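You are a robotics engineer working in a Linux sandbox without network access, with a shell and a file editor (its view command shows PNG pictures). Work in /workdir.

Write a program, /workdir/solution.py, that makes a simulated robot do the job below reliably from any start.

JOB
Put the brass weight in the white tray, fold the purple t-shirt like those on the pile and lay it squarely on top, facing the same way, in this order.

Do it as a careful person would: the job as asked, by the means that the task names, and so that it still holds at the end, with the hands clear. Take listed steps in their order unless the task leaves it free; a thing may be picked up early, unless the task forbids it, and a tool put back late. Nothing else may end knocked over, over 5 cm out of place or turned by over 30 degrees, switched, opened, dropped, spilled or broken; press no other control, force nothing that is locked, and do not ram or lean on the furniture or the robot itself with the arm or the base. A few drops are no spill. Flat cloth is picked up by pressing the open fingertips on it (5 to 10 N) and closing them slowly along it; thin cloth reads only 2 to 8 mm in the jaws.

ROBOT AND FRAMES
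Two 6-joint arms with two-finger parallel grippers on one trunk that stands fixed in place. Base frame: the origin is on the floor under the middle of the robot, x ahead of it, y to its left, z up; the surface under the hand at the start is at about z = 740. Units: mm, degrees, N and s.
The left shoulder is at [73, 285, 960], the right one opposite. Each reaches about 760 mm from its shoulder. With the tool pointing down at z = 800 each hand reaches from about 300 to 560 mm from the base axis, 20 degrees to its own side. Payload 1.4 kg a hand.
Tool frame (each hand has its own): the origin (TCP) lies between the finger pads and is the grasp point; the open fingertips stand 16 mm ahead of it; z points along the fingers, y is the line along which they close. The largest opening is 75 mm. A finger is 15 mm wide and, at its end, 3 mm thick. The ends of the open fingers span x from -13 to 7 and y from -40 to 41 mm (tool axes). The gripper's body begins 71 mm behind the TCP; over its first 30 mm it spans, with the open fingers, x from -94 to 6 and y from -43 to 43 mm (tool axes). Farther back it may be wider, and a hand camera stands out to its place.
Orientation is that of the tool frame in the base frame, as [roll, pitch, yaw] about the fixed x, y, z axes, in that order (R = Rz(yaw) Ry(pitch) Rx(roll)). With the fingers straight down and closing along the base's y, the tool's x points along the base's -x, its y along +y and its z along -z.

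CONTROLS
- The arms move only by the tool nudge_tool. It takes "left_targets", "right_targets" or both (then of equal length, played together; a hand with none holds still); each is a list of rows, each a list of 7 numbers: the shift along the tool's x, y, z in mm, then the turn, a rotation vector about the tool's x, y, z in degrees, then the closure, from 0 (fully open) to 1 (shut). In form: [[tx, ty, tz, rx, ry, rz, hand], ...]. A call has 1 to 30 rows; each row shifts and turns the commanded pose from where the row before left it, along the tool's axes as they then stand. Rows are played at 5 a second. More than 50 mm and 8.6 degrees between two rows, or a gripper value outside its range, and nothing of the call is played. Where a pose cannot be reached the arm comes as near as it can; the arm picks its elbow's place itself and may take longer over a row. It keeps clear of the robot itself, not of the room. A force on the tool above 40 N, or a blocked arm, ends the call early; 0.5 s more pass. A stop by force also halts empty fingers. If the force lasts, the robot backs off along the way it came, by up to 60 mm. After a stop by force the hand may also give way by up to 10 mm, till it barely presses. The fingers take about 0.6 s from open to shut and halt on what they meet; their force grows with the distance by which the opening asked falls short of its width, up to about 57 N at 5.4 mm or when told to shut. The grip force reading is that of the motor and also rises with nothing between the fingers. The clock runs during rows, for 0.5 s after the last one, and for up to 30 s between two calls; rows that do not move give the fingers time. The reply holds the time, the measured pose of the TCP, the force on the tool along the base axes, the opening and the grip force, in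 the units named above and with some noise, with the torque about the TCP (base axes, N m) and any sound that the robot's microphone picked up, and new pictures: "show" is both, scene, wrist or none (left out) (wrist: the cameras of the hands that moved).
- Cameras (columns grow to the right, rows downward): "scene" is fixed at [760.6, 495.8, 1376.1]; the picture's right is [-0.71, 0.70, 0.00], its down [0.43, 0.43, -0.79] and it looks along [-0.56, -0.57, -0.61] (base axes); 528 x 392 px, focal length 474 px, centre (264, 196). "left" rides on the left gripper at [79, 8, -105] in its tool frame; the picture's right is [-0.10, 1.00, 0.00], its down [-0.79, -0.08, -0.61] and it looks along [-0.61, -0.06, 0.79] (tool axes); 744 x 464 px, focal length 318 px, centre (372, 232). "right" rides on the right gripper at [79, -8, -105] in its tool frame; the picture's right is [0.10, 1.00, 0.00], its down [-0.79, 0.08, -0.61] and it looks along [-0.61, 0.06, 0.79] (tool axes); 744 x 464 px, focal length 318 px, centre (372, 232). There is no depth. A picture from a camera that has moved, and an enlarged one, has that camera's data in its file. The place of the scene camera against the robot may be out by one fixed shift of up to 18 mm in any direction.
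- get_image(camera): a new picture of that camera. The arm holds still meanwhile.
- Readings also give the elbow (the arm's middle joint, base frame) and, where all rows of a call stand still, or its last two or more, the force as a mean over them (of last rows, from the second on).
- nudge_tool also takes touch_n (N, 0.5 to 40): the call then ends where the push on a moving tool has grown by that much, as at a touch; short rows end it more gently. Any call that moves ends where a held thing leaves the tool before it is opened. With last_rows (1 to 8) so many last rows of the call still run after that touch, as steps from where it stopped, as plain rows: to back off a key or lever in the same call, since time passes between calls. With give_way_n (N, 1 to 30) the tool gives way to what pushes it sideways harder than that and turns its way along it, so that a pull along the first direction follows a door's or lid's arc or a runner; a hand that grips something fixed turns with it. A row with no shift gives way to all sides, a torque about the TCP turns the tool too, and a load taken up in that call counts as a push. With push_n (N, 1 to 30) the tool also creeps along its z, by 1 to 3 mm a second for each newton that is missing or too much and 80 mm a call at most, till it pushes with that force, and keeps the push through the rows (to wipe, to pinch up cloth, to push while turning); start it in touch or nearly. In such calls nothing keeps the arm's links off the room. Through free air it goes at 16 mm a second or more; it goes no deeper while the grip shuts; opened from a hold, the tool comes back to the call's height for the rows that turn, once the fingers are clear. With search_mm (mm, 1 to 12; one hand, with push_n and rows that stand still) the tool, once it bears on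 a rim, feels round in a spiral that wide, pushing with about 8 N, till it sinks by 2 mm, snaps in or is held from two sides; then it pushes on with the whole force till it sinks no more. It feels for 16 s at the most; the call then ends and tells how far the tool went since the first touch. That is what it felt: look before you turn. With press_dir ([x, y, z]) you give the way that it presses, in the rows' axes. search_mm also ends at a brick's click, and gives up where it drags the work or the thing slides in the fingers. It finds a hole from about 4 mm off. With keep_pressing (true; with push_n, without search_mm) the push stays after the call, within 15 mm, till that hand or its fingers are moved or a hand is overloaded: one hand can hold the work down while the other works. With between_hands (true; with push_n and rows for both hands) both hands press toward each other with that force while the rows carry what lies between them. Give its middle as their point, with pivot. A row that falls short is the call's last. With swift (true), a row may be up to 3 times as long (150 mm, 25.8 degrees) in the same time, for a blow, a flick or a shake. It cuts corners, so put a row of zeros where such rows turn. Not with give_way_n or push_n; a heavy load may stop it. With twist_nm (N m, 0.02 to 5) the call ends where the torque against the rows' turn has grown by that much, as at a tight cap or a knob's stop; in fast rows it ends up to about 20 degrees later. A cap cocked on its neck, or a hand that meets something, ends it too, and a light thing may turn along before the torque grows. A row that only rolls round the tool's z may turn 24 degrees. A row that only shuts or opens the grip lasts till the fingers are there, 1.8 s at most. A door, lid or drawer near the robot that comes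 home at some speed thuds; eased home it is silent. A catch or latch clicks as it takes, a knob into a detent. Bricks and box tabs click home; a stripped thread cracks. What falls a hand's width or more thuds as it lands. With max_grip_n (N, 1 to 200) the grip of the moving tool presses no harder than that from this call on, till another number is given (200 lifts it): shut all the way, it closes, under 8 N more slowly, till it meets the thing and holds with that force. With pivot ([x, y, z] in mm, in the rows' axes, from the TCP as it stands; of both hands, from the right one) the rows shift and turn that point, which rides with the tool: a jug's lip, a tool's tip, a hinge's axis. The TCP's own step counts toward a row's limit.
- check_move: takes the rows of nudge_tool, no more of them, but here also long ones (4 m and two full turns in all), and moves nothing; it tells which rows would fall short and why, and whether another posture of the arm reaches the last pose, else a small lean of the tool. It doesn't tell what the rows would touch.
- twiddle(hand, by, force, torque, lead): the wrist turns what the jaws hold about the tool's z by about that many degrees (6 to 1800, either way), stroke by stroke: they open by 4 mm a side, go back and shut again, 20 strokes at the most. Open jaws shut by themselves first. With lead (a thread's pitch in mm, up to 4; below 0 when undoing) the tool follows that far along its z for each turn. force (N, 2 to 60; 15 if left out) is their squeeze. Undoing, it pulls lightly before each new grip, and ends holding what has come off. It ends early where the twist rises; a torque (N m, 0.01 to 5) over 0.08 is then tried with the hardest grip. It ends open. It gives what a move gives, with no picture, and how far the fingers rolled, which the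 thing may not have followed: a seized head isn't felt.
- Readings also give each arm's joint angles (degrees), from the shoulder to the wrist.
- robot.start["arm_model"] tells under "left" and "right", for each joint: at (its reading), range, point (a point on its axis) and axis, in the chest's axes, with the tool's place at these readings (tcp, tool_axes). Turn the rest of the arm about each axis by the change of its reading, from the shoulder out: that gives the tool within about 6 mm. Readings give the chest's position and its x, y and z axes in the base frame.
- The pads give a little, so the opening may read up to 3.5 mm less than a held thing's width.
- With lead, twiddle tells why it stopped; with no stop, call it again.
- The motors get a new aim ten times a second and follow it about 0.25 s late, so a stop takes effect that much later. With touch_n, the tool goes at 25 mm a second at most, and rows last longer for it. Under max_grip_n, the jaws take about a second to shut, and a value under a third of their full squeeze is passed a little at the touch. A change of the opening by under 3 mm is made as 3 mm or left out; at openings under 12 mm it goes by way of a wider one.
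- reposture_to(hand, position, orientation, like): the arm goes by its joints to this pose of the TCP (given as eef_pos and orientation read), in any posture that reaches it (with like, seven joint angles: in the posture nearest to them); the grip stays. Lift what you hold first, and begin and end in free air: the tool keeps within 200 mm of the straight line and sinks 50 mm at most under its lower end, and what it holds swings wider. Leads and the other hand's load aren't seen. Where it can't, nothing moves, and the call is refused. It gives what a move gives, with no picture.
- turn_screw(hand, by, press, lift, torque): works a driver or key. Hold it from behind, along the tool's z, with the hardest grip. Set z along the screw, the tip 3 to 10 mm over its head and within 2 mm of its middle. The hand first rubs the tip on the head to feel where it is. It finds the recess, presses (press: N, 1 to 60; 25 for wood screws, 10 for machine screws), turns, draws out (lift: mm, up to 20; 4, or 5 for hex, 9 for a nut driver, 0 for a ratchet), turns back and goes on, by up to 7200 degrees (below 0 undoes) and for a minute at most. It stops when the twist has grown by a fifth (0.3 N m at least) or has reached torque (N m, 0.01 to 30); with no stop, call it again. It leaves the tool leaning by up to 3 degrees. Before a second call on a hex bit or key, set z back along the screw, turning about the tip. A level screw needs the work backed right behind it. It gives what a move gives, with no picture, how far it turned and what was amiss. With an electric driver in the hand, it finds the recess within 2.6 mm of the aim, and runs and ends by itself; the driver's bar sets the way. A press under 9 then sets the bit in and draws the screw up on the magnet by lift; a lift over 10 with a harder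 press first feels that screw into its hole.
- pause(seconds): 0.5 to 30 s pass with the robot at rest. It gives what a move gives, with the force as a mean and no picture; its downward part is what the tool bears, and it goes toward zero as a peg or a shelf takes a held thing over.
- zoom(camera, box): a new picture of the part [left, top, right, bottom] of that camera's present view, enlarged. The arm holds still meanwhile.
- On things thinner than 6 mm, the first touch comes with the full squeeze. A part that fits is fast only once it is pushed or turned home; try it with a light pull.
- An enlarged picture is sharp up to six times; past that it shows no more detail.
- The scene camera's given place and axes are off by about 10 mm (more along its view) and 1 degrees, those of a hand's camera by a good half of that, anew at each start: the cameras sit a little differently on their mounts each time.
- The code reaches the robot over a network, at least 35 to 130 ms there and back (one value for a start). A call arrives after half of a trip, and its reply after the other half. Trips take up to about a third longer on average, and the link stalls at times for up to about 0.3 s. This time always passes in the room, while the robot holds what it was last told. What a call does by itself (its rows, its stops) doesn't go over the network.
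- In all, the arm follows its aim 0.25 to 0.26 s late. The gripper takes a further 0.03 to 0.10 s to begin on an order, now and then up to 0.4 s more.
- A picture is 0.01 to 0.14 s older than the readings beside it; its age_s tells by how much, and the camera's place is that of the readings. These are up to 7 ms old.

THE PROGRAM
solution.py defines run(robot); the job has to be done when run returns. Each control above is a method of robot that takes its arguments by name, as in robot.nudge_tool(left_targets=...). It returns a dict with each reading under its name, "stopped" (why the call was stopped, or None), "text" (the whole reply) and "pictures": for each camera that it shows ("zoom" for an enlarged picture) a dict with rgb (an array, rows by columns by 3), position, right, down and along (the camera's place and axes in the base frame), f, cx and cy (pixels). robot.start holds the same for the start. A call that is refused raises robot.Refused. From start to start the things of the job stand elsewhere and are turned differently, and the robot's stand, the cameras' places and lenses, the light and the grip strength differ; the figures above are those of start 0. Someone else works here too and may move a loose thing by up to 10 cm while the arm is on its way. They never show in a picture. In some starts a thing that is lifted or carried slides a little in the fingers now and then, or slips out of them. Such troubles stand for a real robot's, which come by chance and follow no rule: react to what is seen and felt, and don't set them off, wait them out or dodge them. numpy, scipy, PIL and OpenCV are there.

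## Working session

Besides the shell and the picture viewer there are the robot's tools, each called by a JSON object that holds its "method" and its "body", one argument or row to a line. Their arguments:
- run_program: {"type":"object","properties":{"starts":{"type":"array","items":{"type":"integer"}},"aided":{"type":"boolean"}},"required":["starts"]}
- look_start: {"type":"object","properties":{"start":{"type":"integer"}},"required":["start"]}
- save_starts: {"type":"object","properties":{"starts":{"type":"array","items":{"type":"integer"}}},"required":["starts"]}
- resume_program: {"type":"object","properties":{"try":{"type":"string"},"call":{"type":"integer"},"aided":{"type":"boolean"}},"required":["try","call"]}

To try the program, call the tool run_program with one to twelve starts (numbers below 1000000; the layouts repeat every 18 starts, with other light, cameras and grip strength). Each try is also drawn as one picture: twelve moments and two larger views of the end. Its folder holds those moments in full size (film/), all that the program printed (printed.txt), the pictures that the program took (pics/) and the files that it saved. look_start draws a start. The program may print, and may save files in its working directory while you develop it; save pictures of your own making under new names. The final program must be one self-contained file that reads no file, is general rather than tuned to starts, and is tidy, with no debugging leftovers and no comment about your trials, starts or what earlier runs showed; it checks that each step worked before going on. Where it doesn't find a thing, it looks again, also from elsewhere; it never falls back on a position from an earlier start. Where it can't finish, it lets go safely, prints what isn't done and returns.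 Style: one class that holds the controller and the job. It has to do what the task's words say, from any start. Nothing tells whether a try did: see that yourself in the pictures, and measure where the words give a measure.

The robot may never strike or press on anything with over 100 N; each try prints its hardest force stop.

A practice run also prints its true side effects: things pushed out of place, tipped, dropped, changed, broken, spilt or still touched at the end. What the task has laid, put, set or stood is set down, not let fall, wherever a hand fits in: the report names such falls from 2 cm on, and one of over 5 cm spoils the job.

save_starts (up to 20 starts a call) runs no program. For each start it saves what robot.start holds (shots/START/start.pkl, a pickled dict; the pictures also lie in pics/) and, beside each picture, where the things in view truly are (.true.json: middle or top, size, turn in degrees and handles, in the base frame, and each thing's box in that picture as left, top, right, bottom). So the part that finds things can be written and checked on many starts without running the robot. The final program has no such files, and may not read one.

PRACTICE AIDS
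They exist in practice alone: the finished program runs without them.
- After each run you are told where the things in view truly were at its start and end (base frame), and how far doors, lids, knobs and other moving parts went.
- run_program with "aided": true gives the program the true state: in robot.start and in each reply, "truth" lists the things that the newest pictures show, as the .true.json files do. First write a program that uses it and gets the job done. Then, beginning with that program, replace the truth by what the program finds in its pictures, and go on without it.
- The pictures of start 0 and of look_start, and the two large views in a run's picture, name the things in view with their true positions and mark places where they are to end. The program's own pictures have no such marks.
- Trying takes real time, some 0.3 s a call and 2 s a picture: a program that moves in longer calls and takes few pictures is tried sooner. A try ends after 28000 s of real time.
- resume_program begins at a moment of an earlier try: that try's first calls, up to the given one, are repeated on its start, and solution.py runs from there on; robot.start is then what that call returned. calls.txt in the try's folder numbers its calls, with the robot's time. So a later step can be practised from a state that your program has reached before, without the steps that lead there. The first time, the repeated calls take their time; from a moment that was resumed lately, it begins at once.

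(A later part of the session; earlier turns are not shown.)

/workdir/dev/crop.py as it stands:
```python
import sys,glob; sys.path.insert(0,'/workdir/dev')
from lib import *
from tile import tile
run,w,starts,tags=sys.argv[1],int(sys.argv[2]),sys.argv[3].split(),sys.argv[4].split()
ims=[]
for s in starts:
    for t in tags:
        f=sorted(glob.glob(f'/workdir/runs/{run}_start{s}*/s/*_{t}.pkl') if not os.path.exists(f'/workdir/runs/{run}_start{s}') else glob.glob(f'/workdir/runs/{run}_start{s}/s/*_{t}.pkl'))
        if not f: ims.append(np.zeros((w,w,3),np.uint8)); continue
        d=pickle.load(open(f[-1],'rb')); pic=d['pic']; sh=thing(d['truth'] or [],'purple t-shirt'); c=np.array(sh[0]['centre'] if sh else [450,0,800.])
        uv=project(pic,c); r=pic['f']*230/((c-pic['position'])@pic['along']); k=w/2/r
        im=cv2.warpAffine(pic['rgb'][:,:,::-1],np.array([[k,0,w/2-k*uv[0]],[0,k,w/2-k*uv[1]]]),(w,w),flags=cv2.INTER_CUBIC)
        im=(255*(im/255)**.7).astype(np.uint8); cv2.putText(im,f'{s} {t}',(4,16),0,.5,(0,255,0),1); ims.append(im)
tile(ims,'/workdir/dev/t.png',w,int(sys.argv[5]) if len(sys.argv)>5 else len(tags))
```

```bash
cd /workdir; sed -n 560,1080p dev/job.py
```

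```text
                back = np.clip(150, np.linalg.norm(way) - 420, np.linalg.norm(way) - 300) + lean
                spot = middle - about_z(heading(way) + swivel / 2) @ X * back + height * Z
                ways[hand] = [(spot, pointing_down(heading(way) + swivel, lean), 75), (None,)]
            self.travel(ways)
            for hand in HANDS:
                view = self.look(hand)
                pose = self.see_shape(view, SHIRT, shirt[2] + np.array([-8, 0, 8]), shirt, radius=800, trust=0.13)
                if pose is not None:
                    sights.append((HANDS.index(hand), joint_effects(hand, *self.read(hand)), view, pose))
        usual = joint_effects(RIGHT, ARM_BASE[RIGHT] + [340, 0, -190], pointing_down(0))[:, :3]

        def misses(guess):
            errors, true = guess[:12].reshape(2, 6), shirt + guess[12:]
            # The joints' errors mostly cancel at the fingertips in a usual working posture.
            parts = [errors.ravel() / 4, (errors @ usual).ravel() / 4.5, guess[12:] / [25, 25, 1.2]]
            for arm, effects, view, pose in sights:
                tilt_x, tilt_y, too_high = view["error"]
                shift = place(true, *within(pose, view["apex"]), view["apex"][2] - too_high) - view["apex"]
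                miss = (errors[arm] @ effects - [*shift, tilt_x, tilt_y, true[2] - pose[2]]) / [10, 10, 10, 1, 1, 1]
                parts.append(miss / (1 + miss @ miss / 12)**0.35)
            return np.concatenate(parts)

        self.joint_error = dict(zip(HANDS, least_squares(misses, np.zeros(15)).x[:12].reshape(2, 6)))
        self.note('joints', len(sights), *[e.round(1) for e in self.joint_error.values()])  #DEV
        self.aim = {hand: (*self.corrected(hand, *self.sent[hand]), 75) for hand in HANDS}

    def views(self, hand, around):
        """Views of the table: as the cameras stand, and then from several places above a point."""
        yield from map(self.look, (hand, "scene"))
        for shift in ((-40, 0), (-40, 130), (-40, -130), (90, 0)):
            spot = np.array([around[0] + shift[0], around[1] + shift[1], TABLE + 230])
            self.travel({hand: [(spot, pointing_down(heading(spot - ARM_BASE[hand]) / 2), 75)]})
            yield from map(self.look, (hand, "scene"))

    def find(self, name, see, views):
        for view in views:
            found = see(view)
            if found is not None:
                return found
        raise RuntimeError(f"the {name} was not found")

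    @staticmethod
    def see_shape(view, shape, yaws, near=None, least=0.5, **options):
        pose, score = rough_pose(view, shape, yaws, near)
        view["score"] = score  #DEV
        return fine_pose(view, shape, pose, **options) if score > least else None

    def see_pile(self, view):
        return self.see_shape(view, PILE, range(-40, 41, 10), least=1.5)  # a part of the spread shirt scores less

    def see_shirt(self, view):
        return self.see_shape(view, SHIRT, range(-48, 33, 8))

    @staticmethod
    def see_tray(view):
        trays = [(area, middle) for middle, width, length, area, ground
                 in patches(view, grown(~grown(~view["white"], 1), 1), TRAY_FLOOR + 10, 3)
                 if 65 < width < 125 and 90 < length < 150 and area > 4500 and ground > 0.5]
        return max(trays, key=lambda tray: tray[0])[1] if trays else None

    def see_weight(self, view, floor=TABLE):
        """About the point on which the weight stands, which may be on the pile."""
        found = [(area, middle) for middle, width, length, area, _ in patches(view, view["brass"], floor + 12, 3)
                 if 22 < width < 65 and length < 95 and area > 500]
        if not found:
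            return None
        middle = max(found, key=lambda weight: weight[0])[1]
        raised = on_plane(view, project(view, middle), PILE_TOP + 8)
        return (raised if (abs(within(self.pile, raised) - [PILE_MIDDLE, 0]) < [108, 88]).all() else middle) - 12 * Z

    @staticmethod
    def size_up_weight(view, spot):
        """Where the weight stands as the hand has to reach for it: its foot's width tells the true distance."""
        rows, columns = np.nonzero(grown(~grown(~view["brass"], 1), 1))
        points = on_plane(view, np.c_[columns, rows] + 0.5, spot[2])
        rays = points[np.linalg.norm(points - spot, axis=1) < 42] - view["position"]
        axes = about_z(heading(spot - view["position"]))
        ahead, aside, down = (rays @ axes).T
        depth = -down[0] + np.clip(10 - down[0] * (WEIGHT_FOOT / np.ptp(aside) - 1), -22, 6)
        rim = np.array([ahead.min(), (aside.min() + aside.max()) / 2, down[0]]) * depth / -down[0]
        return view["position"] + axes @ (rim + 20 * X)

    # The weight

    def grasp_weight(self, hand, spot, beyond):
        """Come down over the weight, following it if it has moved, and take it by its knob."""
        height = 130
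        for _ in range(6):
            rotation = self.stance(hand, spot + 20 * Z, heading(spot - ARM_BASE[hand]), 8)
            if rotation is None:
                return False
            self.travel({hand: [(spot + height * Z, rotation, 60), (spot + 62 * Z,)]})
            view = self.look(hand)
            seen = self.see_weight(view)
            if seen is None:
                return False
            seen = self.size_up_weight(view, seen)
            shift, spot = np.linalg.norm(seen - spot), seen
            self.note('weight', spot, shift)  #DEV
            height = 80 if shift < 35 else 110
            if shift < 10:
                break
        goal = spot + (self.aim[hand][0] - self.measured(hand)[0] + (4 - beyond) * rotation[:, 0]) * FLAT
        if not self.move({hand: [(goal + 50 * Z,), (goal + 12 * Z,)]}, speed=80):
            return False
        self.set_opening([hand], 0)
        return 8 < self.width(hand) < 48

    def carry_weight(self, hand, spot):
        """Carry the weight over the pile's height to above a point."""
        tip, rotation, _ = self.aim[hand]
        swing = about_z(heading(spot - ARM_BASE[hand]) - heading(tip - ARM_BASE[hand]))
        height = (PILE_TOP + 55) * Z
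        return self.move({hand: [(tip * FLAT + height,), (spot * FLAT + height, swing @ rotation)]}) and self.holds(hand)

    def set_weight_down(self, hand, spot):
        lag = (self.aim[hand][0] - self.measured(hand)[0]) * FLAT
        if self.move({hand: [(spot + lag / 2 + 50 * Z,)]}, speed=120):
            self.move({hand: [(spot + lag / 2 + 9 * Z,)]}, speed=50)
        self.set_opening([hand], max(38, self.width(hand) + 12))

    def rise(self, hand, opening=None):
        tip = self.aim[hand][0]
        self.move({hand: [(None, None, opening), (tip * FLAT + max(tip[2], TABLE + 140) * Z,)]})

    def put_weight_in_tray(self):
        beside_pile = place(self.pile, PILE_MIDDLE - 60, 150, TABLE)
        for beyond in (0, 0, -6, 6, 0, -6, 6, 0):
            tray = self.find("tray", self.see_tray, self.views(LEFT, beside_pile))
            spot = self.find("weight", self.see_weight, self.views(LEFT, (380, 0)))
            if np.linalg.norm((spot - tray) * FLAT) < 42:
                return
            hand = LEFT if self.stance(LEFT, spot + 20 * Z, heading(spot - ARM_BASE[LEFT])) is not None else RIGHT
            goal = tray if hand == LEFT else place(self.pile, PILE_MIDDLE - 60, -165, TABLE)
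            if self.grasp_weight(hand, spot, beyond) and self.carry_weight(hand, goal):
                if hand == LEFT:
                    goal = self.find("tray", self.see_tray, map(self.look, (hand, "scene"))) * FLAT + TRAY_FLOOR * Z
                self.set_weight_down(hand, goal)
                self.rise(hand)
            else:
                self.rise(hand, 60)
            if hand == RIGHT:
                self.park(RIGHT)
            else:
                view = self.look(hand)
                tray, spot = self.see_tray(view), self.see_weight(view, TRAY_FLOOR)
                if tray is not None and spot is not None and np.linalg.norm((spot - tray) * FLAT) < 42:
                    return
        raise RuntimeError("the weight could not be put in the tray")

    def park(self, *hands):
        self.travel({hand: [(np.array([330, 380 * SIDE[hand] - 70, TABLE + 200]), pointing_down(0), 75)]
                     for hand in hands})

    # The shirt

    def press(self, points, opening):
        """Lift the open fingertips a little and press them on the cloth at these points."""
        for _ in range(2):
            ways = {hand: [(self.aim[hand][0] * FLAT + (TABLE + 50) * Z, None, opening), (None,)]
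                    + [(point * FLAT + (TABLE + z) * Z,) for z in (50, 32, 20, 11, 3, -3, -9, -9)]
                    for hand, point in points.items()}
            if self.move(ways, speed=100):
                return
        raise RuntimeError("the fingers met something above the cloth")

    def slide(self, hand, point, rotation, opening, shift):
        """Press on the cloth and draw it over the table."""
        self.travel({hand: [(point + 50 * Z, rotation, opening)]})
        self.press({hand: point}, opening)
        goal = self.measured(hand)[0] + shift
        self.move({hand: [(self.aim[hand][0] + 6 * Z,)]})
        for _ in range(5):  # the soft arm bends before the fingers follow
            missing = (goal - self.measured(hand)[0]) @ shift / (shift @ shift)
            if missing > 0.2:
                self.move({hand: [(self.aim[hand][0] + missing * shift,)]}, speed=60)
        self.move({hand: [(self.aim[hand][0] + (self.measured(hand)[0] - self.aim[hand][0]) * FLAT,)]}, speed=60)
        self.rise(hand)

    def pinch(self, grips, gauge, opening, tolerance):
        """Pinch up both layers of the shirt. grips gives each hand's point and rotation, and gauge tells
        from the hands' views how their fingertips still have to shift."""
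        if any(rotation is None for _, rotation in grips.values()):
            raise RuntimeError("the shirt is out of reach")
        self.travel({hand: [(point + 90 * Z, rotation, opening), (point + 45 * Z,)]
                     for hand, (point, rotation) in grips.items()})
        views = {hand: self.look(hand) for hand in grips}
        for view in views.values():
            view["apex"][2] = TABLE + 10
        points = {hand: grips[hand][0] + shift for hand, shift in gauge(views, 0).items()}
        for attempt in range(4):
            unsure = points
            for _ in range(4):
                points.update(unsure)
                self.press(unsure, opening)
                shifts = gauge({hand: self.look(hand) for hand in points}, attempt)
                unsure = {hand: points[hand] + 0.9 * shift for hand, shift in shifts.items()
                          if tolerance < np.linalg.norm(shift) < 70}
                if not unsure:
                    break
            if len(grips) > 1: self.mark('pressed')  #DEV
            # A slight bob makes each step of the closing last one row.
            openings = [*np.arange(opening - 6, 11.9, -6), 0, 0, 0]
            self.move({hand: [(self.aim[hand][0] - 0.3 * (i % 2) * Z, None, width)
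                              for i, width in enumerate(openings, 1)] for hand in points})
            if len(grips) > 1: self.mark('closed')  #DEV
            least = TWO_LAYERS if attempt < 2 else TWO_LAYERS / 2
            points = {hand: point for hand, point in points.items() if self.thickness(hand) < least}
            if not points:
                return
            opening = 40
            self.move({hand: [(self.aim[hand][0] + 22 * Z,), (None, None, opening)] for hand in points})
        raise RuntimeError("the cloth could not be pinched up")

    def thickness(self, hand):
        """The thickness of the cloth in the jaws, with the pads' give added."""
        return self.width(hand) + self.readings[hand + "_grip_force"] / 32 if self.holds(hand) else 0.0

    def pinch_hem(self, shirt, yaw):
        """Pinch the hem with the left hand; gives the point of the shirt that is held."""
        outward = about_z(shirt[2]) @ -X
        inset = 10 + 16 * abs(np.sin(np.radians(yaw - shirt[2])))
        taken = np.array([inset, P['uh']])

        def gauge(views, attempt):
            seen = edge_beyond(views[LEFT], outward)
            self.note('hem', seen)  #DEV
            if seen is None:
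                return {LEFT: np.zeros(3)}
            taken[0] = seen
            return {LEFT: (seen - inset - 4 * attempt) * outward}

        point = place(shirt, *taken, TABLE)
        self.pinch({LEFT: (point, self.stance(LEFT, point, yaw))}, gauge, P['op1'], 7)
        return taken

    def pinch_shoulder(self, shirt, yaw):
        """Pinch the shoulder with the right hand; gives the point of the shirt that is held."""
        taken = np.array([412.0, P['us']])

        def gauge(views, attempt):
            view = views[RIGHT]
            seen = fine_pose(view, SHIRT, shirt, 130, touching=True)
            if seen is None:
                return {RIGHT: np.zeros(3)}
            taken[:] = within(seen, view["apex"])
            self.note('shoulder', taken, view["fit"])  #DEV
            return {RIGHT: (place(seen, 412 - 4 * attempt, P['us'], 0) - view["apex"]) * FLAT}

        point = place(shirt, *taken, TABLE)
        self.pinch({RIGHT: (point, self.stance(RIGHT, point, yaw, freedom=10))}, gauge, P['op1'], 5)
        return taken

    def find_shirt(self):
        """Find the spread shirt from above its hem, and draw the hem closer if the left hand can't reach it."""
        shirt = self.find("shirt", self.see_shirt, self.views(RIGHT, (380, -300)))
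        for _ in range(4):
            corner = place(shirt, 40, 135, TABLE)
            yaw = heading(corner - ARM_BASE[LEFT])
            self.travel({LEFT: [(np.array([320, 0, TABLE + 150]), pointing_down(yaw, 10), 14), (corner + 110 * Z,)]})
            shirt = self.find("shirt", self.see_shirt, map(self.look, (LEFT, "scene", RIGHT)))
            hem = place(shirt, 28, P['uh'] - 12, TABLE)
            if self.stance(LEFT, hem, heading(hem - ARM_BASE[LEFT])) is not None:
                return shirt
            corner = place(shirt, 25, 135, TABLE)
            rotation = self.stance(LEFT, corner, yaw)
            if rotation is None:
                break
            self.slide(LEFT, corner, rotation, 20, about_z(shirt[2]) @ [-8, 50, 0])
        raise RuntimeError("the shirt is out of reach")

    def take_fold_line(self, shirt):
        """Take the hem with the left hand and the shoulder with the right.

        Gives for each hand the point of the shirt that it holds and its yaw against the shirt.
        """
        point = place(shirt, 25, P['uh'], TABLE)
        yaw = heading(point - ARM_BASE[LEFT])
        hem = self.pinch_hem(shirt, yaw)

        # Drawing the hem in brings the shoulder within the right hand's reach and makes room for that arm.
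        hold = np.array([245, max(point[1] + 60, -150), TABLE + 90])
        swing = heading(place(shirt, 415, P['uh'], 0) - hold)
        self.travel({LEFT: [(point + 34 * Z,), (hold, turn(-50 * X) @ pointing_down(yaw + swing - shirt[2]))],
                     RIGHT: [(None,), (np.array([450, -380, TABLE + 190]), pointing_down(10, 10), 14)]}, speed=150)
        drawn = self.find("shirt", self.see_shirt, map(self.look, (RIGHT, "scene")))
        point = place(drawn, 412, P['us'], TABLE)
        right_yaw = (drawn[2] + heading(point - ARM_BASE[RIGHT])) / 2
        self.travel({RIGHT: [(point + 90 * Z, pointing_down(right_yaw))]})
        closer = fine_pose(self.look(RIGHT), SHIRT, drawn, 160)
        drawn = drawn if closer is None else closer
        shoulder = self.pinch_shoulder(drawn, right_yaw)
        return {LEFT: (hem, yaw - shirt[2]), RIGHT: (shoulder, right_yaw - drawn[2])}

    def fold_sides(self):
        """Fold the spread shirt into a strip beside the pile; gives about where the strip lies."""
        shirt = self.find_shirt()
        held = self.take_fold_line(shirt)
        pile_edge = min(place(self.pile, along, -128, 0)[1] for along in (226, 455))
        strip = np.array([np.clip(shirt[0] - 50, 260, 305), min(pile_edge, -45) - 90, 0.0])
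        reach = {LEFT: held[LEFT][0][1] + P['hem_right'], RIGHT: held[RIGHT][0][1] + P['neck_right']}
        extra = {LEFT: P['el'], RIGHT: P['er']}

        def line(*stages):
            """Waypoints by the share of the way back to the right fold, the added height and the lean."""
            ways = {hand: [] for hand in HANDS}
            for back, share, rise, lean in stages:
                for hand, ((along, across), yaw) in held.items():
                    tip = place(strip, along - P['slack'] * (hand == RIGHT), across - back * (reach[hand] + extra[hand]),
                                TABLE + 16 + share * (reach[hand] - 16) + rise)
                    if hand == LEFT:
                        rotation = turn(-lean * X) @ pointing_down(max(yaw, np.interp(lean, [0, 70], [yaw, -25])), 8)
                    else:
                        rotation = self.reachable(hand, tip, pointing_down(yaw, 0, 20 * back), 6)
                        tip[2] += max(0, TABLE + 38 - (tip + rotation @ (HAND_HULL[0, :3] - TIP))[2])
                    ways[hand].append((tip, rotation))
            return ways

        self.carry({LEFT: [(self.aim[LEFT][0] + 30 * Z,)], RIGHT: [(self.aim[RIGHT][0] + 110 * Z,)]})
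        self.carry(line(*[(0, 1, 182, 55)] * 3))
        self.carry(line((0.5, 1, 100, 66), (1, 1, 0, 68)), 150)
        self.carry(line(*[(part, part, 0, 30 + 38 * part) for part in (0.75, 0.5, 0.25, 0)]), 150)
        self.set_opening(HANDS, 30, 1)
        self.travel({LEFT: [(self.aim[LEFT][0] + [0, 30, 70],)], RIGHT: [(self.aim[RIGHT][0] + [0, 10, 70],)]})
        return strip

    def bring_strip_in(self, strip):
        """Draw the strip closer if the left hand would have to lean its camera onto the pile to reach it."""
        self.travel({LEFT: [(place(strip, 110, 170, TABLE + 200), pointing_down(-35, 20), 75),
                            (place(self.pile, PILE_MIDDLE - 40, 0, PILE_TOP + 90), pointing_down(self.pile[2] - 15))],
                     RIGHT: [(place(strip, 250, -110, TABLE + 200), pointing_down(15, 20), 75),
                             (place(strip, 100, -75, TABLE + 200), pointing_down(15, 0))]})
        way = next(way for way in range(0, 400, 5)
                   if self.leeway(LEFT, place(strip, 215 - way, 65, TABLE - 12), pointing_down(-90, 22)) > 10)
        if way <= 15:
            return strip
        way = min(way, strip[0] - 205)
        self.slide(RIGHT, place(strip, 95, 5, TABLE), pointing_down(0), 75, -way * X)
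        return strip - way * X

    def measure_pile(self):
        """Look at the pile from close above."""
        for _ in range(3):
            self.travel({LEFT: [(place(self.pile, PILE_MIDDLE - 40, 0, PILE_TOP + 60), pointing_down(self.pile[2] - 15), 75)]})
            seen = self.see_shape(self.look(LEFT), PILE, self.pile[2] + np.array([-8, 0, 8]), self.pile, trust=3)
            self.note('pile', seen, self.pile)  #DEV
            if seen is None:
                self.pile = self.find("pile", self.see_pile, self.views(LEFT, (400, 120)))
                continue
            moved, self.pile = within(self.pile, place(seen, PILE_MIDDLE, 0, 0)) - [PILE_MIDDLE, 0], seen
            if np.linalg.norm(moved) < 35:
                return

    def measure_strip(self, strip):
        """Look down on the strip. Gives its pose and its shape as it came out."""
        self.travel({RIGHT: [(place(strip, 75, -75, TABLE + 240), pointing_down(15, 0), 75)]})
        self.mark('strip')
        for camera in (RIGHT, "scene"):
            view = self.look(camera)
            pose, score = rough_pose(view, STRIP, range(-16, 17, 4), strip)
            pose = fine_pose(view, STRIP, pose, trust=3)
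            if pose is None:
                continue
            points = view["edges"]
            sides = [points[(abs(points[:, 0] - 215) < 195) & (abs(points[:, 1] - 88 * side) < 32)] for side in (1, -1)]
            self.note('strip', camera, score, view['fit'], [len(s) for s in sides])  #DEV
            if pose is not None and score > 0.5 and min(map(len, sides)) > 20:
                halves = []
                for sign, side in zip((1, -1), sides):
                    edge = least_squares(lambda line: np.polyval(line, side[:, 0]) - side[:, 1], [0, 88 * sign],
                                         loss="cauchy", f_scale=3).x
                    halves.append([(along, np.polyval(edge, along)) for along in (0, 432)]
                                  + [(along, sign * across) for along, across in NECK[1:]])
                self.note('edges', np.array([h[:2] for h in halves])[..., 1].ravel())  #DEV
                return pose, garment(halves[0], STRIP["rim_z"], STRIP["print_z"], halves[1])
        raise RuntimeError("the shirt's sides did not fold under")

    def take_half_line(self, strip, shape):
        """Pinch both edges of the strip halfway along it, squarely opposite each other."""
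        ahead, left = about_z(strip[2])[:, :2].T
        edges = {LEFT: np.interp(P['half'], *shape["outline"][:-3:-1].T), RIGHT: np.interp(P['half'], *shape["outline"][:2].T)}

        def gauge(views, attempt):
            gaps = {hand: print_beyond(view, ahead, SIDE[hand] * left) for hand, view in views.items()}
            gaps = [gap + P['half'] - 220 + P['bias'] * SIDE[hand] for hand, gap in gaps.items() if gap is not None]
            along = np.mean(gaps) if gaps and len(views) == 2 else 0.0
            skew = (self.measured(LEFT)[0] - self.measured(RIGHT)[0]) @ ahead - P['rbias']
            self.note('skew', round(skew, 1), np.round(gaps, 1))  #DEV
            if len(gaps) == 2:
                skew = P['wread'] * skew + (1 - P['wread']) * (gaps[1] - gaps[0])
            insets = {hand: edge_beyond(view, SIDE[hand] * left) for hand, view in views.items()}
            if insets.get(LEFT, 0) is None and insets.get(RIGHT) is not None:  # the pile hides the left edge
                insets[LEFT] = (edges[LEFT] - edges[RIGHT] - insets[RIGHT]
                                - (self.measured(LEFT)[0] - self.measured(RIGHT)[0]) @ left)
                self.note('blind')  #DEV
            shifts = {}
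            for hand, inset in insets.items():
                across = 0.0 if inset is None else inset - P['inset'] - 2 * attempt
                self.note('half', hand[0].upper(), round(along, 1), inset and round(inset))  #DEV
                shifts[hand] = (along * (abs(along) > 4) * ahead
                                + SIDE[hand] * (across * (abs(across) > 5) * left - skew / len(views) * ahead))
            return shifts

        grips = {}
        for hand, lean in ((LEFT, 22), (RIGHT, P["rlean"])):
            point = place(strip, P['half'] - 15, edges[hand] - P['inset'] * SIDE[hand] - 4, TABLE)
            # The finger on the collar's side has more cloth to draw, so it is set a little lower.
            rotation = pointing_down(strip[2] - P['hyaw'] * SIDE[hand], lean, -P['tilt'] * SIDE[hand])
            grips[hand] = point, self.reachable(hand, point - 12 * Z, rotation, 12, -rotation[:, 1])
        self.pinch(grips, gauge, P['op2'], 2.2)

    def lay_on_pile(self, strip):
        """Lift the strip by its half line, which folds it, and lay it on the pile from the collar backward."""
        tips = {hand: self.measured(hand)[0] for hand in HANDS}
        rotations = {hand: about_z(-strip[2]) @ self.aim[hand][1] for hand in HANDS}
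        middle = np.r_[(tips[LEFT] + tips[RIGHT])[:2] / 2, strip[2]]
        half_span = within(middle, tips[LEFT])[1] + P['pull'] / 2
        pile = np.r_[place(self.pile, PILE_MIDDLE, 0, 0)[:2], self.pile[2]]

        seen_pile = self.see_shape(self.look("scene"), PILE, [pile[2]], self.pile)

        def pair(pose, *stages, twist=0.0):
            """Waypoints by the place in pose's frame. Leaning inward keeps the hanging sides tucked in."""
            ways = {hand: [] for hand in HANDS}
            facing = about_z(pose[2] + twist)
            for (along, across, z), hand in product(stages, HANDS):
                tip = place(pose, along, across, z) + half_span * SIDE[hand] * facing[:, 1]
                rotation = facing @ turn(-SIDE[hand] * P['roll'] * (z > 850) * X) @ rotations[hand]
                toward = np.cross(rotation[:, 2], tip - ARM_BASE[hand] + 120 * Z)
                ways[hand].append((tip, self.reachable(hand, tip, rotation, 6, toward)))
            return ways

        beyond = np.linalg.norm(place(pile, P['over'], -half_span, PILE_TOP + 215) - ARM_BASE[RIGHT]) - 735
        over = P['over'] - np.clip(beyond, 0, 35)
        self.carry(pair(middle, (0, 0, TABLE + 120), (0, 0, TABLE + 296)), 150)
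        end, aside, twist = P['end'], 0.0, 0.0
        for attempt in range(2):
            self.carry(pair(pile, (over - 15, aside, PILE_TOP + 255), *[(over, aside, PILE_TOP + 215)] * 6, twist=twist), 160)
            self.mark('over')  #DEV
            self.carry(pair(pile, (100, aside, PILE_TOP + 185), (-10, aside / 2, PILE_TOP + 110),
                            (end, 0, PILE_TOP + 26), twist=twist), 120)
            self.mark('landed')  #DEV
            offset = None if seen_pile is None else collar_offset(self.look_closely(place(seen_pile, 370, 0, PILE_TOP)), seen_pile)
            self.note('collar', offset, 'twist', round(twist, 1), 'aside', round(aside), 'end', round(end))  #DEV
            if attempt == 1 or offset is None or abs(offset + 4).max() < 13:
                break
            end, twist = end - np.clip((offset[0] + 4) / 2, -10, 10), -np.clip((offset[1] + 4) / 5, -9, 9)
            self.carry(pair(pile, (-10, 0, PILE_TOP + 115), (90, 0, PILE_TOP + 200)), 120)
        self.set_opening(HANDS, 30, 1)
        back = about_z(pile[2]) @ -X
        self.travel({hand: [(tip - 25 * rotation[:, 2] + 10 * back,), (tip + [-20, 40 * SIDE[hand], 90],)]
                     for hand, (tip, rotation, _) in self.aim.items()})

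    def check_pile(self):
        self.travel({LEFT: [(place(self.pile, 260, 150, PILE_TOP + 160), pointing_down(-30, 15), 75),
                            (place(self.pile, 250, 0, PILE_TOP + 160), pointing_down(self.pile[2], -12))],
                     RIGHT: [(place(self.pile, 260, -200, PILE_TOP + 160), pointing_down(40, 20), 75),
                             (np.array([330, -350, TABLE + 200]), pointing_down(0))]})
        self.mark('end')
        self.look(LEFT)

    def let_go(self):
        """Set down whatever is held and take the hands away."""

    def mark(self, tag):  #DEV
        return True  #DEV

    def note(self, *a):  #DEV
        pass  #DEV

    def work(self):
        self.calibrate_cameras()
        self.pile = self.find("pile", self.see_pile, self.views(LEFT, (400, 120)))
        self.calibrate_arms()
        self.park(RIGHT)
        self.put_weight_in_tray()
        self.measure_pile()
        strip, shape = self.measure_strip(self.bring_strip_in(self.fold_sides()))
        self.measure_pile()
        self.take_half_line(strip, shape)
        self.lay_on_pile(strip)
        self.check_pile()


def run(robot):
    ShirtFolder(robot).work()
```

```bash
cd /workdir; cat dev/wrap.py; cat solution.py; cat dev/ev.py; ls runs/027_start18 runs/027_start18/film; python dev/crop.py 027 370 "18 20 21 22 23 24 25 27 29 32 33 34" "check_pile" 4
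```

```text
import sys,os,pickle,traceback; sys.path.insert(0,'/workdir/dev')
import job
from job import *
from lib import startno,tolog,thing
import v2
class Dev(ShirtFolder):
    n=0; truth=None; marks=None
    def save(s,cam,tag,r):
        s.n+=1; os.makedirs('s',exist_ok=True); pic=r['pictures'][cam]; s.truth=r.get('truth')
        pickle.dump(dict(cam=cam,tag=tag,pic=pic,truth=s.truth,aim=dict(s.aim),wood=s.wood,mount=s.mount_error,rig=s.mount,je=s.joint_error,true={h:s.measured(h) for h in HANDS},pile=s.pile,state={k:v for k,v in s.readings.items() if k.startswith(('left_','right_','time'))}),open(f's/{s.n:03d}_{cam}_{tag}.pkl','wb'))
        cv2.imwrite(f's/{s.n:03d}_{cam}_{tag}.png',pic['rgb'][:,:,::-1])
    def who(s):
        return [f.name for f in traceback.extract_stack() if f.filename.endswith('job.py') and f.name not in('move','travel','carry','play','look','find','views','<dictcomp>','<genexpr>','set_opening')][-1]
    def look(s,cam):
        rb=s.robot; me=s
        class R:
            def get_image(_,camera):
                r=rb.get_image(camera=camera); me.save(camera,me.who(),r); print('  look',me.n,camera); return r
        s.robot=R()
        try: return super().look(cam)
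        finally: s.robot=rb
    def mark(s,tag):
        if s.marks is not None and tag not in s.marks: return True
        s.save('scene',tag,s.robot.get_image(camera='scene')); sh=thing(s.truth or [],'purple t-shirt')
        if tag in('landed',):
            v=s.robot.start['pictures']['scene']; c=place(s.pile,340,0,790); uv=project(v,c); r=v['f']*190/((c-v['position'])@v['along'])
            box=[int(x) for x in np.clip([*(uv-[r,.75*r]),*(uv+[r,.75*r])],0,[528,392]*2)]
            r=s.robot.zoom(camera='scene',box=box); r['pictures']['scene']=r['pictures']['zoom']; s.save('scene',tag+'Z',r)
        if tag in('closedd',): [s.save(h,tag+'W',s.robot.get_image(camera=h)) for h in HANDS]
        print('LOOK',tag,sh and {k:(np.array(v).astype(int).tolist() if k!='lies_open' else v) for k,v in sh[0].items() if k not in('name','box')})
        return True
    def note(s,*a): print('NOTE',*a)
    def play(s,steps,**kw):
        g=min(v2.gap(*[st.get(h,s.aim[h]) for h in HANDS]) for st in steps[::-2])
        e=super().play(steps,**kw); r=s.readings
        print(f"{s.who():12s} t={r['time']:.0f} n={len(steps)} gap={g[0] if g[0]>25 else g}",*[f"| {h[0]} {s.measured(h)[0].round().astype(int)} d={(s.measured(h)[0]-steps[-1][h][0]).round().astype(int)} tilt={np.degrees(np.arccos(-s.measured(h)[1][2,2])):.0f} F={np.round(r[h+'_contact_force']).astype(int)} w={r[h+'_gripper_width']} g={r[h+'_grip_force']:.0f}" for h in steps[0]])
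        if e: print('ENDED',e,[l for l in r['text'].split('\n') if 'reach' in l])
        if 'thud' in r['text']: print('SOUND thud')
        return e
def runner(V=None,marks=None,job_=None):
    def run(robot):
        tolog(); v=(V or {}).get(startno(),{}); print(v); job.P.update(v)
        try:
            d=Dev(robot); d.marks=marks; (job_ or Dev.work)(d)
        except Exception: print('EXC',traceback.format_exc()[-900:])
    return run
import sys; sys.path.insert(0,'/workdir/dev')
from wrap import runner
run=runner({},marks=('strip','closed','over','landed','end'))
import sys,glob,re; sys.path.insert(0,'/workdir/dev')
from hang import *
def quad(C):
    C=A(C,float); C=C[np.argsort(C[:,0])]; return np.r_[C[:2][np.argsort(-C[:2,1])],C[2:][np.argsort(-C[2:,1])]]  # nearL nearR farL farR
mode=sys.argv[2] if len(sys.argv)>2 else 'sdhe'
for run in sys.argv[1].split(','):
  for d in sorted(glob.glob(f'/workdir/runs/{run}_start*'),key=lambda d:int(d.split('start')[-1])):
    k=int(d.split('start')[-1]); txt=open(d+'/log.txt').read(); print(run,k,f'L{k%18}',txt.split('\n')[0][:100].replace("'",'').replace(' ',''), 'EXC '+txt.strip().split('\n')[-1] if 'EXC' in txt else '',re.findall('ENDED.{5,50}',txt) or '','thud'*('thud' in txt))
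    pile=max(thing(layout(k%18),'folded purple t-shirt'),key=lambda o:o['centre'][2])
    fs=glob.glob(d+'/s/*_end.pkl')
    if fs: pile=max(thing(pickle.load(open(fs[-1],'rb'))['truth'] or [],'folded purple t-shirt')+[pile],key=lambda o:o['centre'][2]+3*(o is not pile))
    s,_=ld(d,'strip')
    if s and 's' in mode:
        Q=quad(s['corners']); dd=Q[2]+Q[3]-Q[0]-Q[1]; yaw=np.degrees(np.arctan2(dd[1],dd[0])); f=lambda p:((A(p)-s['neck'])@rz(yaw))[...,:2]
        print(f"  strip yaw {yaw:.0f} len {-f(Q)[:2,0].mean():.0f} hem {S(f(Q)[:2,1])} sh {S(f(Q)[2:,1])} own {S(f(s['own_corners'])[:2,1])} top {s['top_z']:.0f}",end='')
    (p,t0),(c,t1)=ld(d,'pressed'),ld(d,'closed')
    if p and c and 'd' in mode:
        print(f"  drag neck {S((A(c['neck'])-p['neck'])[:2])} hem {S((A(c['own_corners'])-p['own_corners'])[:2,:2])} hands {S([t1[h][0]-t0[h][0] for h in H])}",end='')
    h=re.findall(r'NOTE half (\w) (\S+) (\S+)',txt); print('  ',*[[a+'/'+b for x,a,b in h if x==c][-1] for c in 'LR' if h],'n',len(h),'w',*[' '.join(re.findall(r'w=(\S+)',l))+';' for l in re.findall(r'\npinch .*g=[1-9].*',txt)])
    o,t=ld(d,'over')
    if o and 'h' in mode:
        dd=t['left']-t['right']; R=rz(np.degrees(np.arctan2(-dd[0],dd[1]))); f=lambda p:(A(p)-(t['left']+t['right'])/2)@R; c=f(o['own_corners'])
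        print('  hang span',S(np.hypot(*dd[:2])),'dz',S(dd[2]),'hem',S(c[:2,1:]),'neck',S(f(o['neck'])),end='')
    s,_=ld(d,'end')
    if s and 'e' in mode:
        f=lambda p:((A(p)-pile['centre'])@rz(pile['yaw']+90))[...,:2]; Q=quad(f(s['corners']))
        print(f"  END near {S(Q[:2])} far {S(Q[2:])} W {S(Q[0,1]-Q[1,1])}>{S(Q[2,1]-Q[3,1])} neck {S(f(s['neck']))} hem {S(f(s['own_corners'])[:2])} top {s['top_z']:.0f} open {s['lies_open']}")
runs/027_start18:
calls.txt
film
film.png
log.txt
pics
printed.txt
s
solution.py

runs/027_start18/film:
00_0s.png
01_9s.png
02_22s.png
03_34s.png
04_51s.png
05_69s.png
06_83s.png
07_107s.png
08_114s.png
09_118s.png
10_135s.png
11_139s.png
```

View /workdir/dev/t.png

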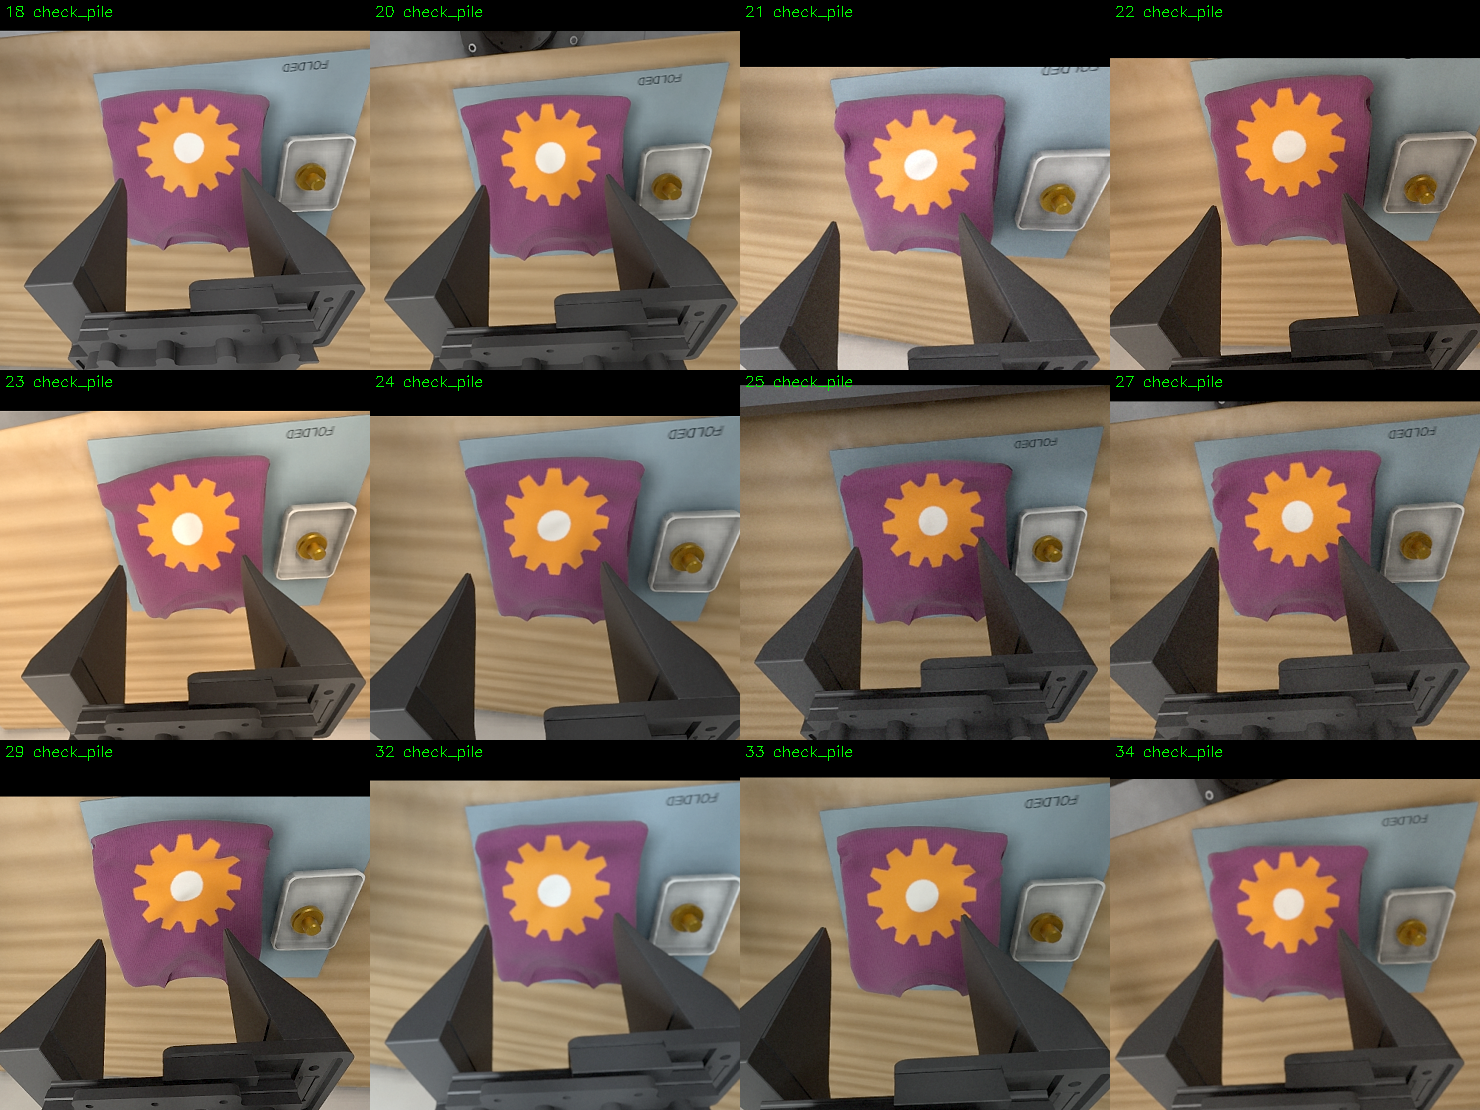

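```bash
cd /workdir; cat runs/027_start25/printed.txt | tail -20; tail -40 runs/027_start25/log.txt | cut -c1-400
```

```text
  look 33 left
NOTE pile [  7.2 146.5   1. ] [  6.5 144.7   1. ]
pinch        t=84 n=14 gap=(16, 'ha', 'ha') | l [483 -77 795] d=[ 5 -2 10] tilt=27 F=[ 5 -3  1] w=69.9 g=0 | r [ 488 -202  792] d=[3 1 7] tilt=32 F=[-2  0  2] w=69.9 g=0
  look 34 left
  look 35 right
NOTE skew 1.7 [ 5.1 -1.1]
NOTE half L 2.0 24
NOTE half R 2.0 34
press        t=87 n=10 gap=(16, 'ha', 'ha') | l [487 -81 756] d=[ 8 -6 25] tilt=28 F=[1 0 7] w=69.9 g=0 | r [ 490 -201  749] d=[ 5  1 18] tilt=32 F=[-2  0  6] w=69.9 g=0
  look 36 left
  look 37 right
NOTE skew 3.3 [ 7.8 -1.8]
NOTE half L 3.0 31
NOTE half R 3.0 35
press        t=90 n=12 gap=(21, 'ha', 'ha') | r [ 491 -206  749] d=[ 6  2 18] tilt=32 F=[-1  1  6] w=69.9 g=0
  look 38 left
  look 39 right
NOTE skew 2.0 [ 7.9 -2.4]
NOTE half L 2.7 31
NOTE half R 2.7 32
pinch        t=100 n=12 gap=(21, 'ha', 'ha') | l [489 -86 756] d=[ 10 -11  25] tilt=29 F=[1 0 5] w=8.0 g=13 | r [ 495 -203  749] d=[10  5 18] tilt=33 F=[-2  0  5] w=8.0 g=13
LOOK closed {'centre': [507, -138, 748], 'corners': [[310, -50, 744], [318, -243, 749], [681, -214, 753], [670, -37, 755]], 'top_z': 774, 'own_corners': [[306, -120, 742], [313, -187, 742], [583, -81, 741], [604, -191, 752]], 'lies_open': 0.45, 'neck': [681, -124, 742]}
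  look 41 scene
lay_on_pile  t=103 n=11 gap=38 | l [ 487  -81 1026] d=[ -1  -8 -10] tilt=52 F=[-6  3 -5] w=7.6 g=12 | r [ 495 -213 1027] d=[-1  3 -9] tilt=58 F=[-4  2 -3] w=8.0 g=12
lay_on_pile  t=107 n=17 gap=119 | l [ 483  220 1008] d=[-5 -6  3] tilt=51 F=[-3 -1 -1] w=7.6 g=12 | r [ 484   89 1018] d=[-6  6 13] tilt=57 F=[-1  1  1] w=8.0 g=12
LOOK over {'centre': [485, 156, 925], 'corners': [[430, 77, 839], [539, 82, 830], [546, 217, 825], [474, 249, 1014]], 'top_z': 1034, 'own_corners': [[463, 176, 825], [467, 111, 827], [475, 126, 855], [515, 110, 892]], 'lies_open': 0.1, 'neck': [501, 164, 814]}
lay_on_pile  t=110 n=15 gap=31 | l [243 217 817] d=[ 3 -5  1] tilt=28 F=[3 0 1] w=7.6 g=13 | r [247  88 828] d=[ 5  9 12] tilt=34 F=[0 0 1] w=8.0 g=11
LOOK landed {'centre': [325, 157, 806], 'corners': [[236, 240, 808], [248, 59, 808], [439, 77, 813], [431, 260, 805]], 'top_z': 840, 'own_corners': [[399, 186, 804], [408, 102, 795], [385, 115, 809], [370, 118, 817]], 'lies_open': 0.27, 'neck': [439, 174, 791]}
NOTE collar [ 0. 16.] twist 0.0 aside 0 end -106
lay_on_pile  t=114 n=12 gap=56 | l [434 221 989] d=[-2 -4 -1] tilt=48 F=[-6 -3 -3] w=7.6 g=12 | r [436  87 996] d=[-2  4  6] tilt=53 F=[-7 -2 -3] w=8.0 g=12
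lay_on_pile  t=116 n=10 gap=117 | l [ 488  221 1007] d=[-5 -5  2] tilt=51 F=[-5 -2 -2] w=7.6 g=12 | r [ 482   90 1010] d=[-3  6  5] tilt=54 F=[-5 -1 -1] w=8.0 g=11
LOOK over {'centre': [487, 161, 919], 'corners': [[446, 78, 828], [536, 86, 823], [541, 252, 828], [463, 241, 857]], 'top_z': 1028, 'own_corners': [[489, 180, 821], [472, 105, 818], [476, 121, 850], [498, 124, 879]], 'lies_open': 0.09, 'neck': [497, 176, 809]}
lay_on_pile  t=120 n=15 gap=31 | l [246 219 818] d=[ 3 -3  2] tilt=28 F=[4 0 0] w=7.6 g=12 | r [241  88 826] d=[ 5  9 10] tilt=34 F=[-2 -2  1] w=8.0 g=11
LOOK landed {'centre': [324, 154, 805], 'corners': [[241, 243, 809], [234, 66, 824], [432, 69, 812], [428, 258, 800]], 'top_z': 841, 'own_corners': [[413, 180, 797], [411, 87, 795], [385, 107, 801], [368, 116, 817]], 'lies_open': 0.27, 'neck': [437, 166, 791]}
NOTE collar [-2.  8.] twist -4.0 aside 0 end -108
lay_on_pile  t=121 n=1 gap=31 | l [245 220 817] d=[ 2 -2  1] tilt=27 F=[ 2  2 -1] w=29.6 g=0 | r [240  86 826] d=[ 5  7 10] tilt=34 F=[0 0 1] w=29.6 g=0
lay_on_pile  t=122 n=3 gap=56 | l [219 258 902] d=[-4 -4 -4] tilt=27 F=[ 0 -1 -2] w=29.6 g=0 | r [214  36 898] d=[-1 -3 -8] tilt=31 F=[-1  1 -4] w=29.6 g=0
check_pile   t=126 n=17 gap=122 | l [257 152 950] d=[0 1 0] tilt=12 F=[-3  2 -2] w=74.9 g=0 | r [ 329 -346  939] d=[-1  4 -1] tilt=0 F=[ 1  1 -1] w=74.9 g=0
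LOOK end {'centre': [324, 154, 803], 'corners': [[228, 239, 816], [224, 65, 809], [434, 69, 811], [428, 259, 799]], 'top_z': 829, 'own_corners': [[413, 180, 796], [411, 87, 794], [386, 108, 801], [369, 117, 818]], 'lies_open': 0.29, 'neck': [437, 166, 791]}
  look 49 left
```

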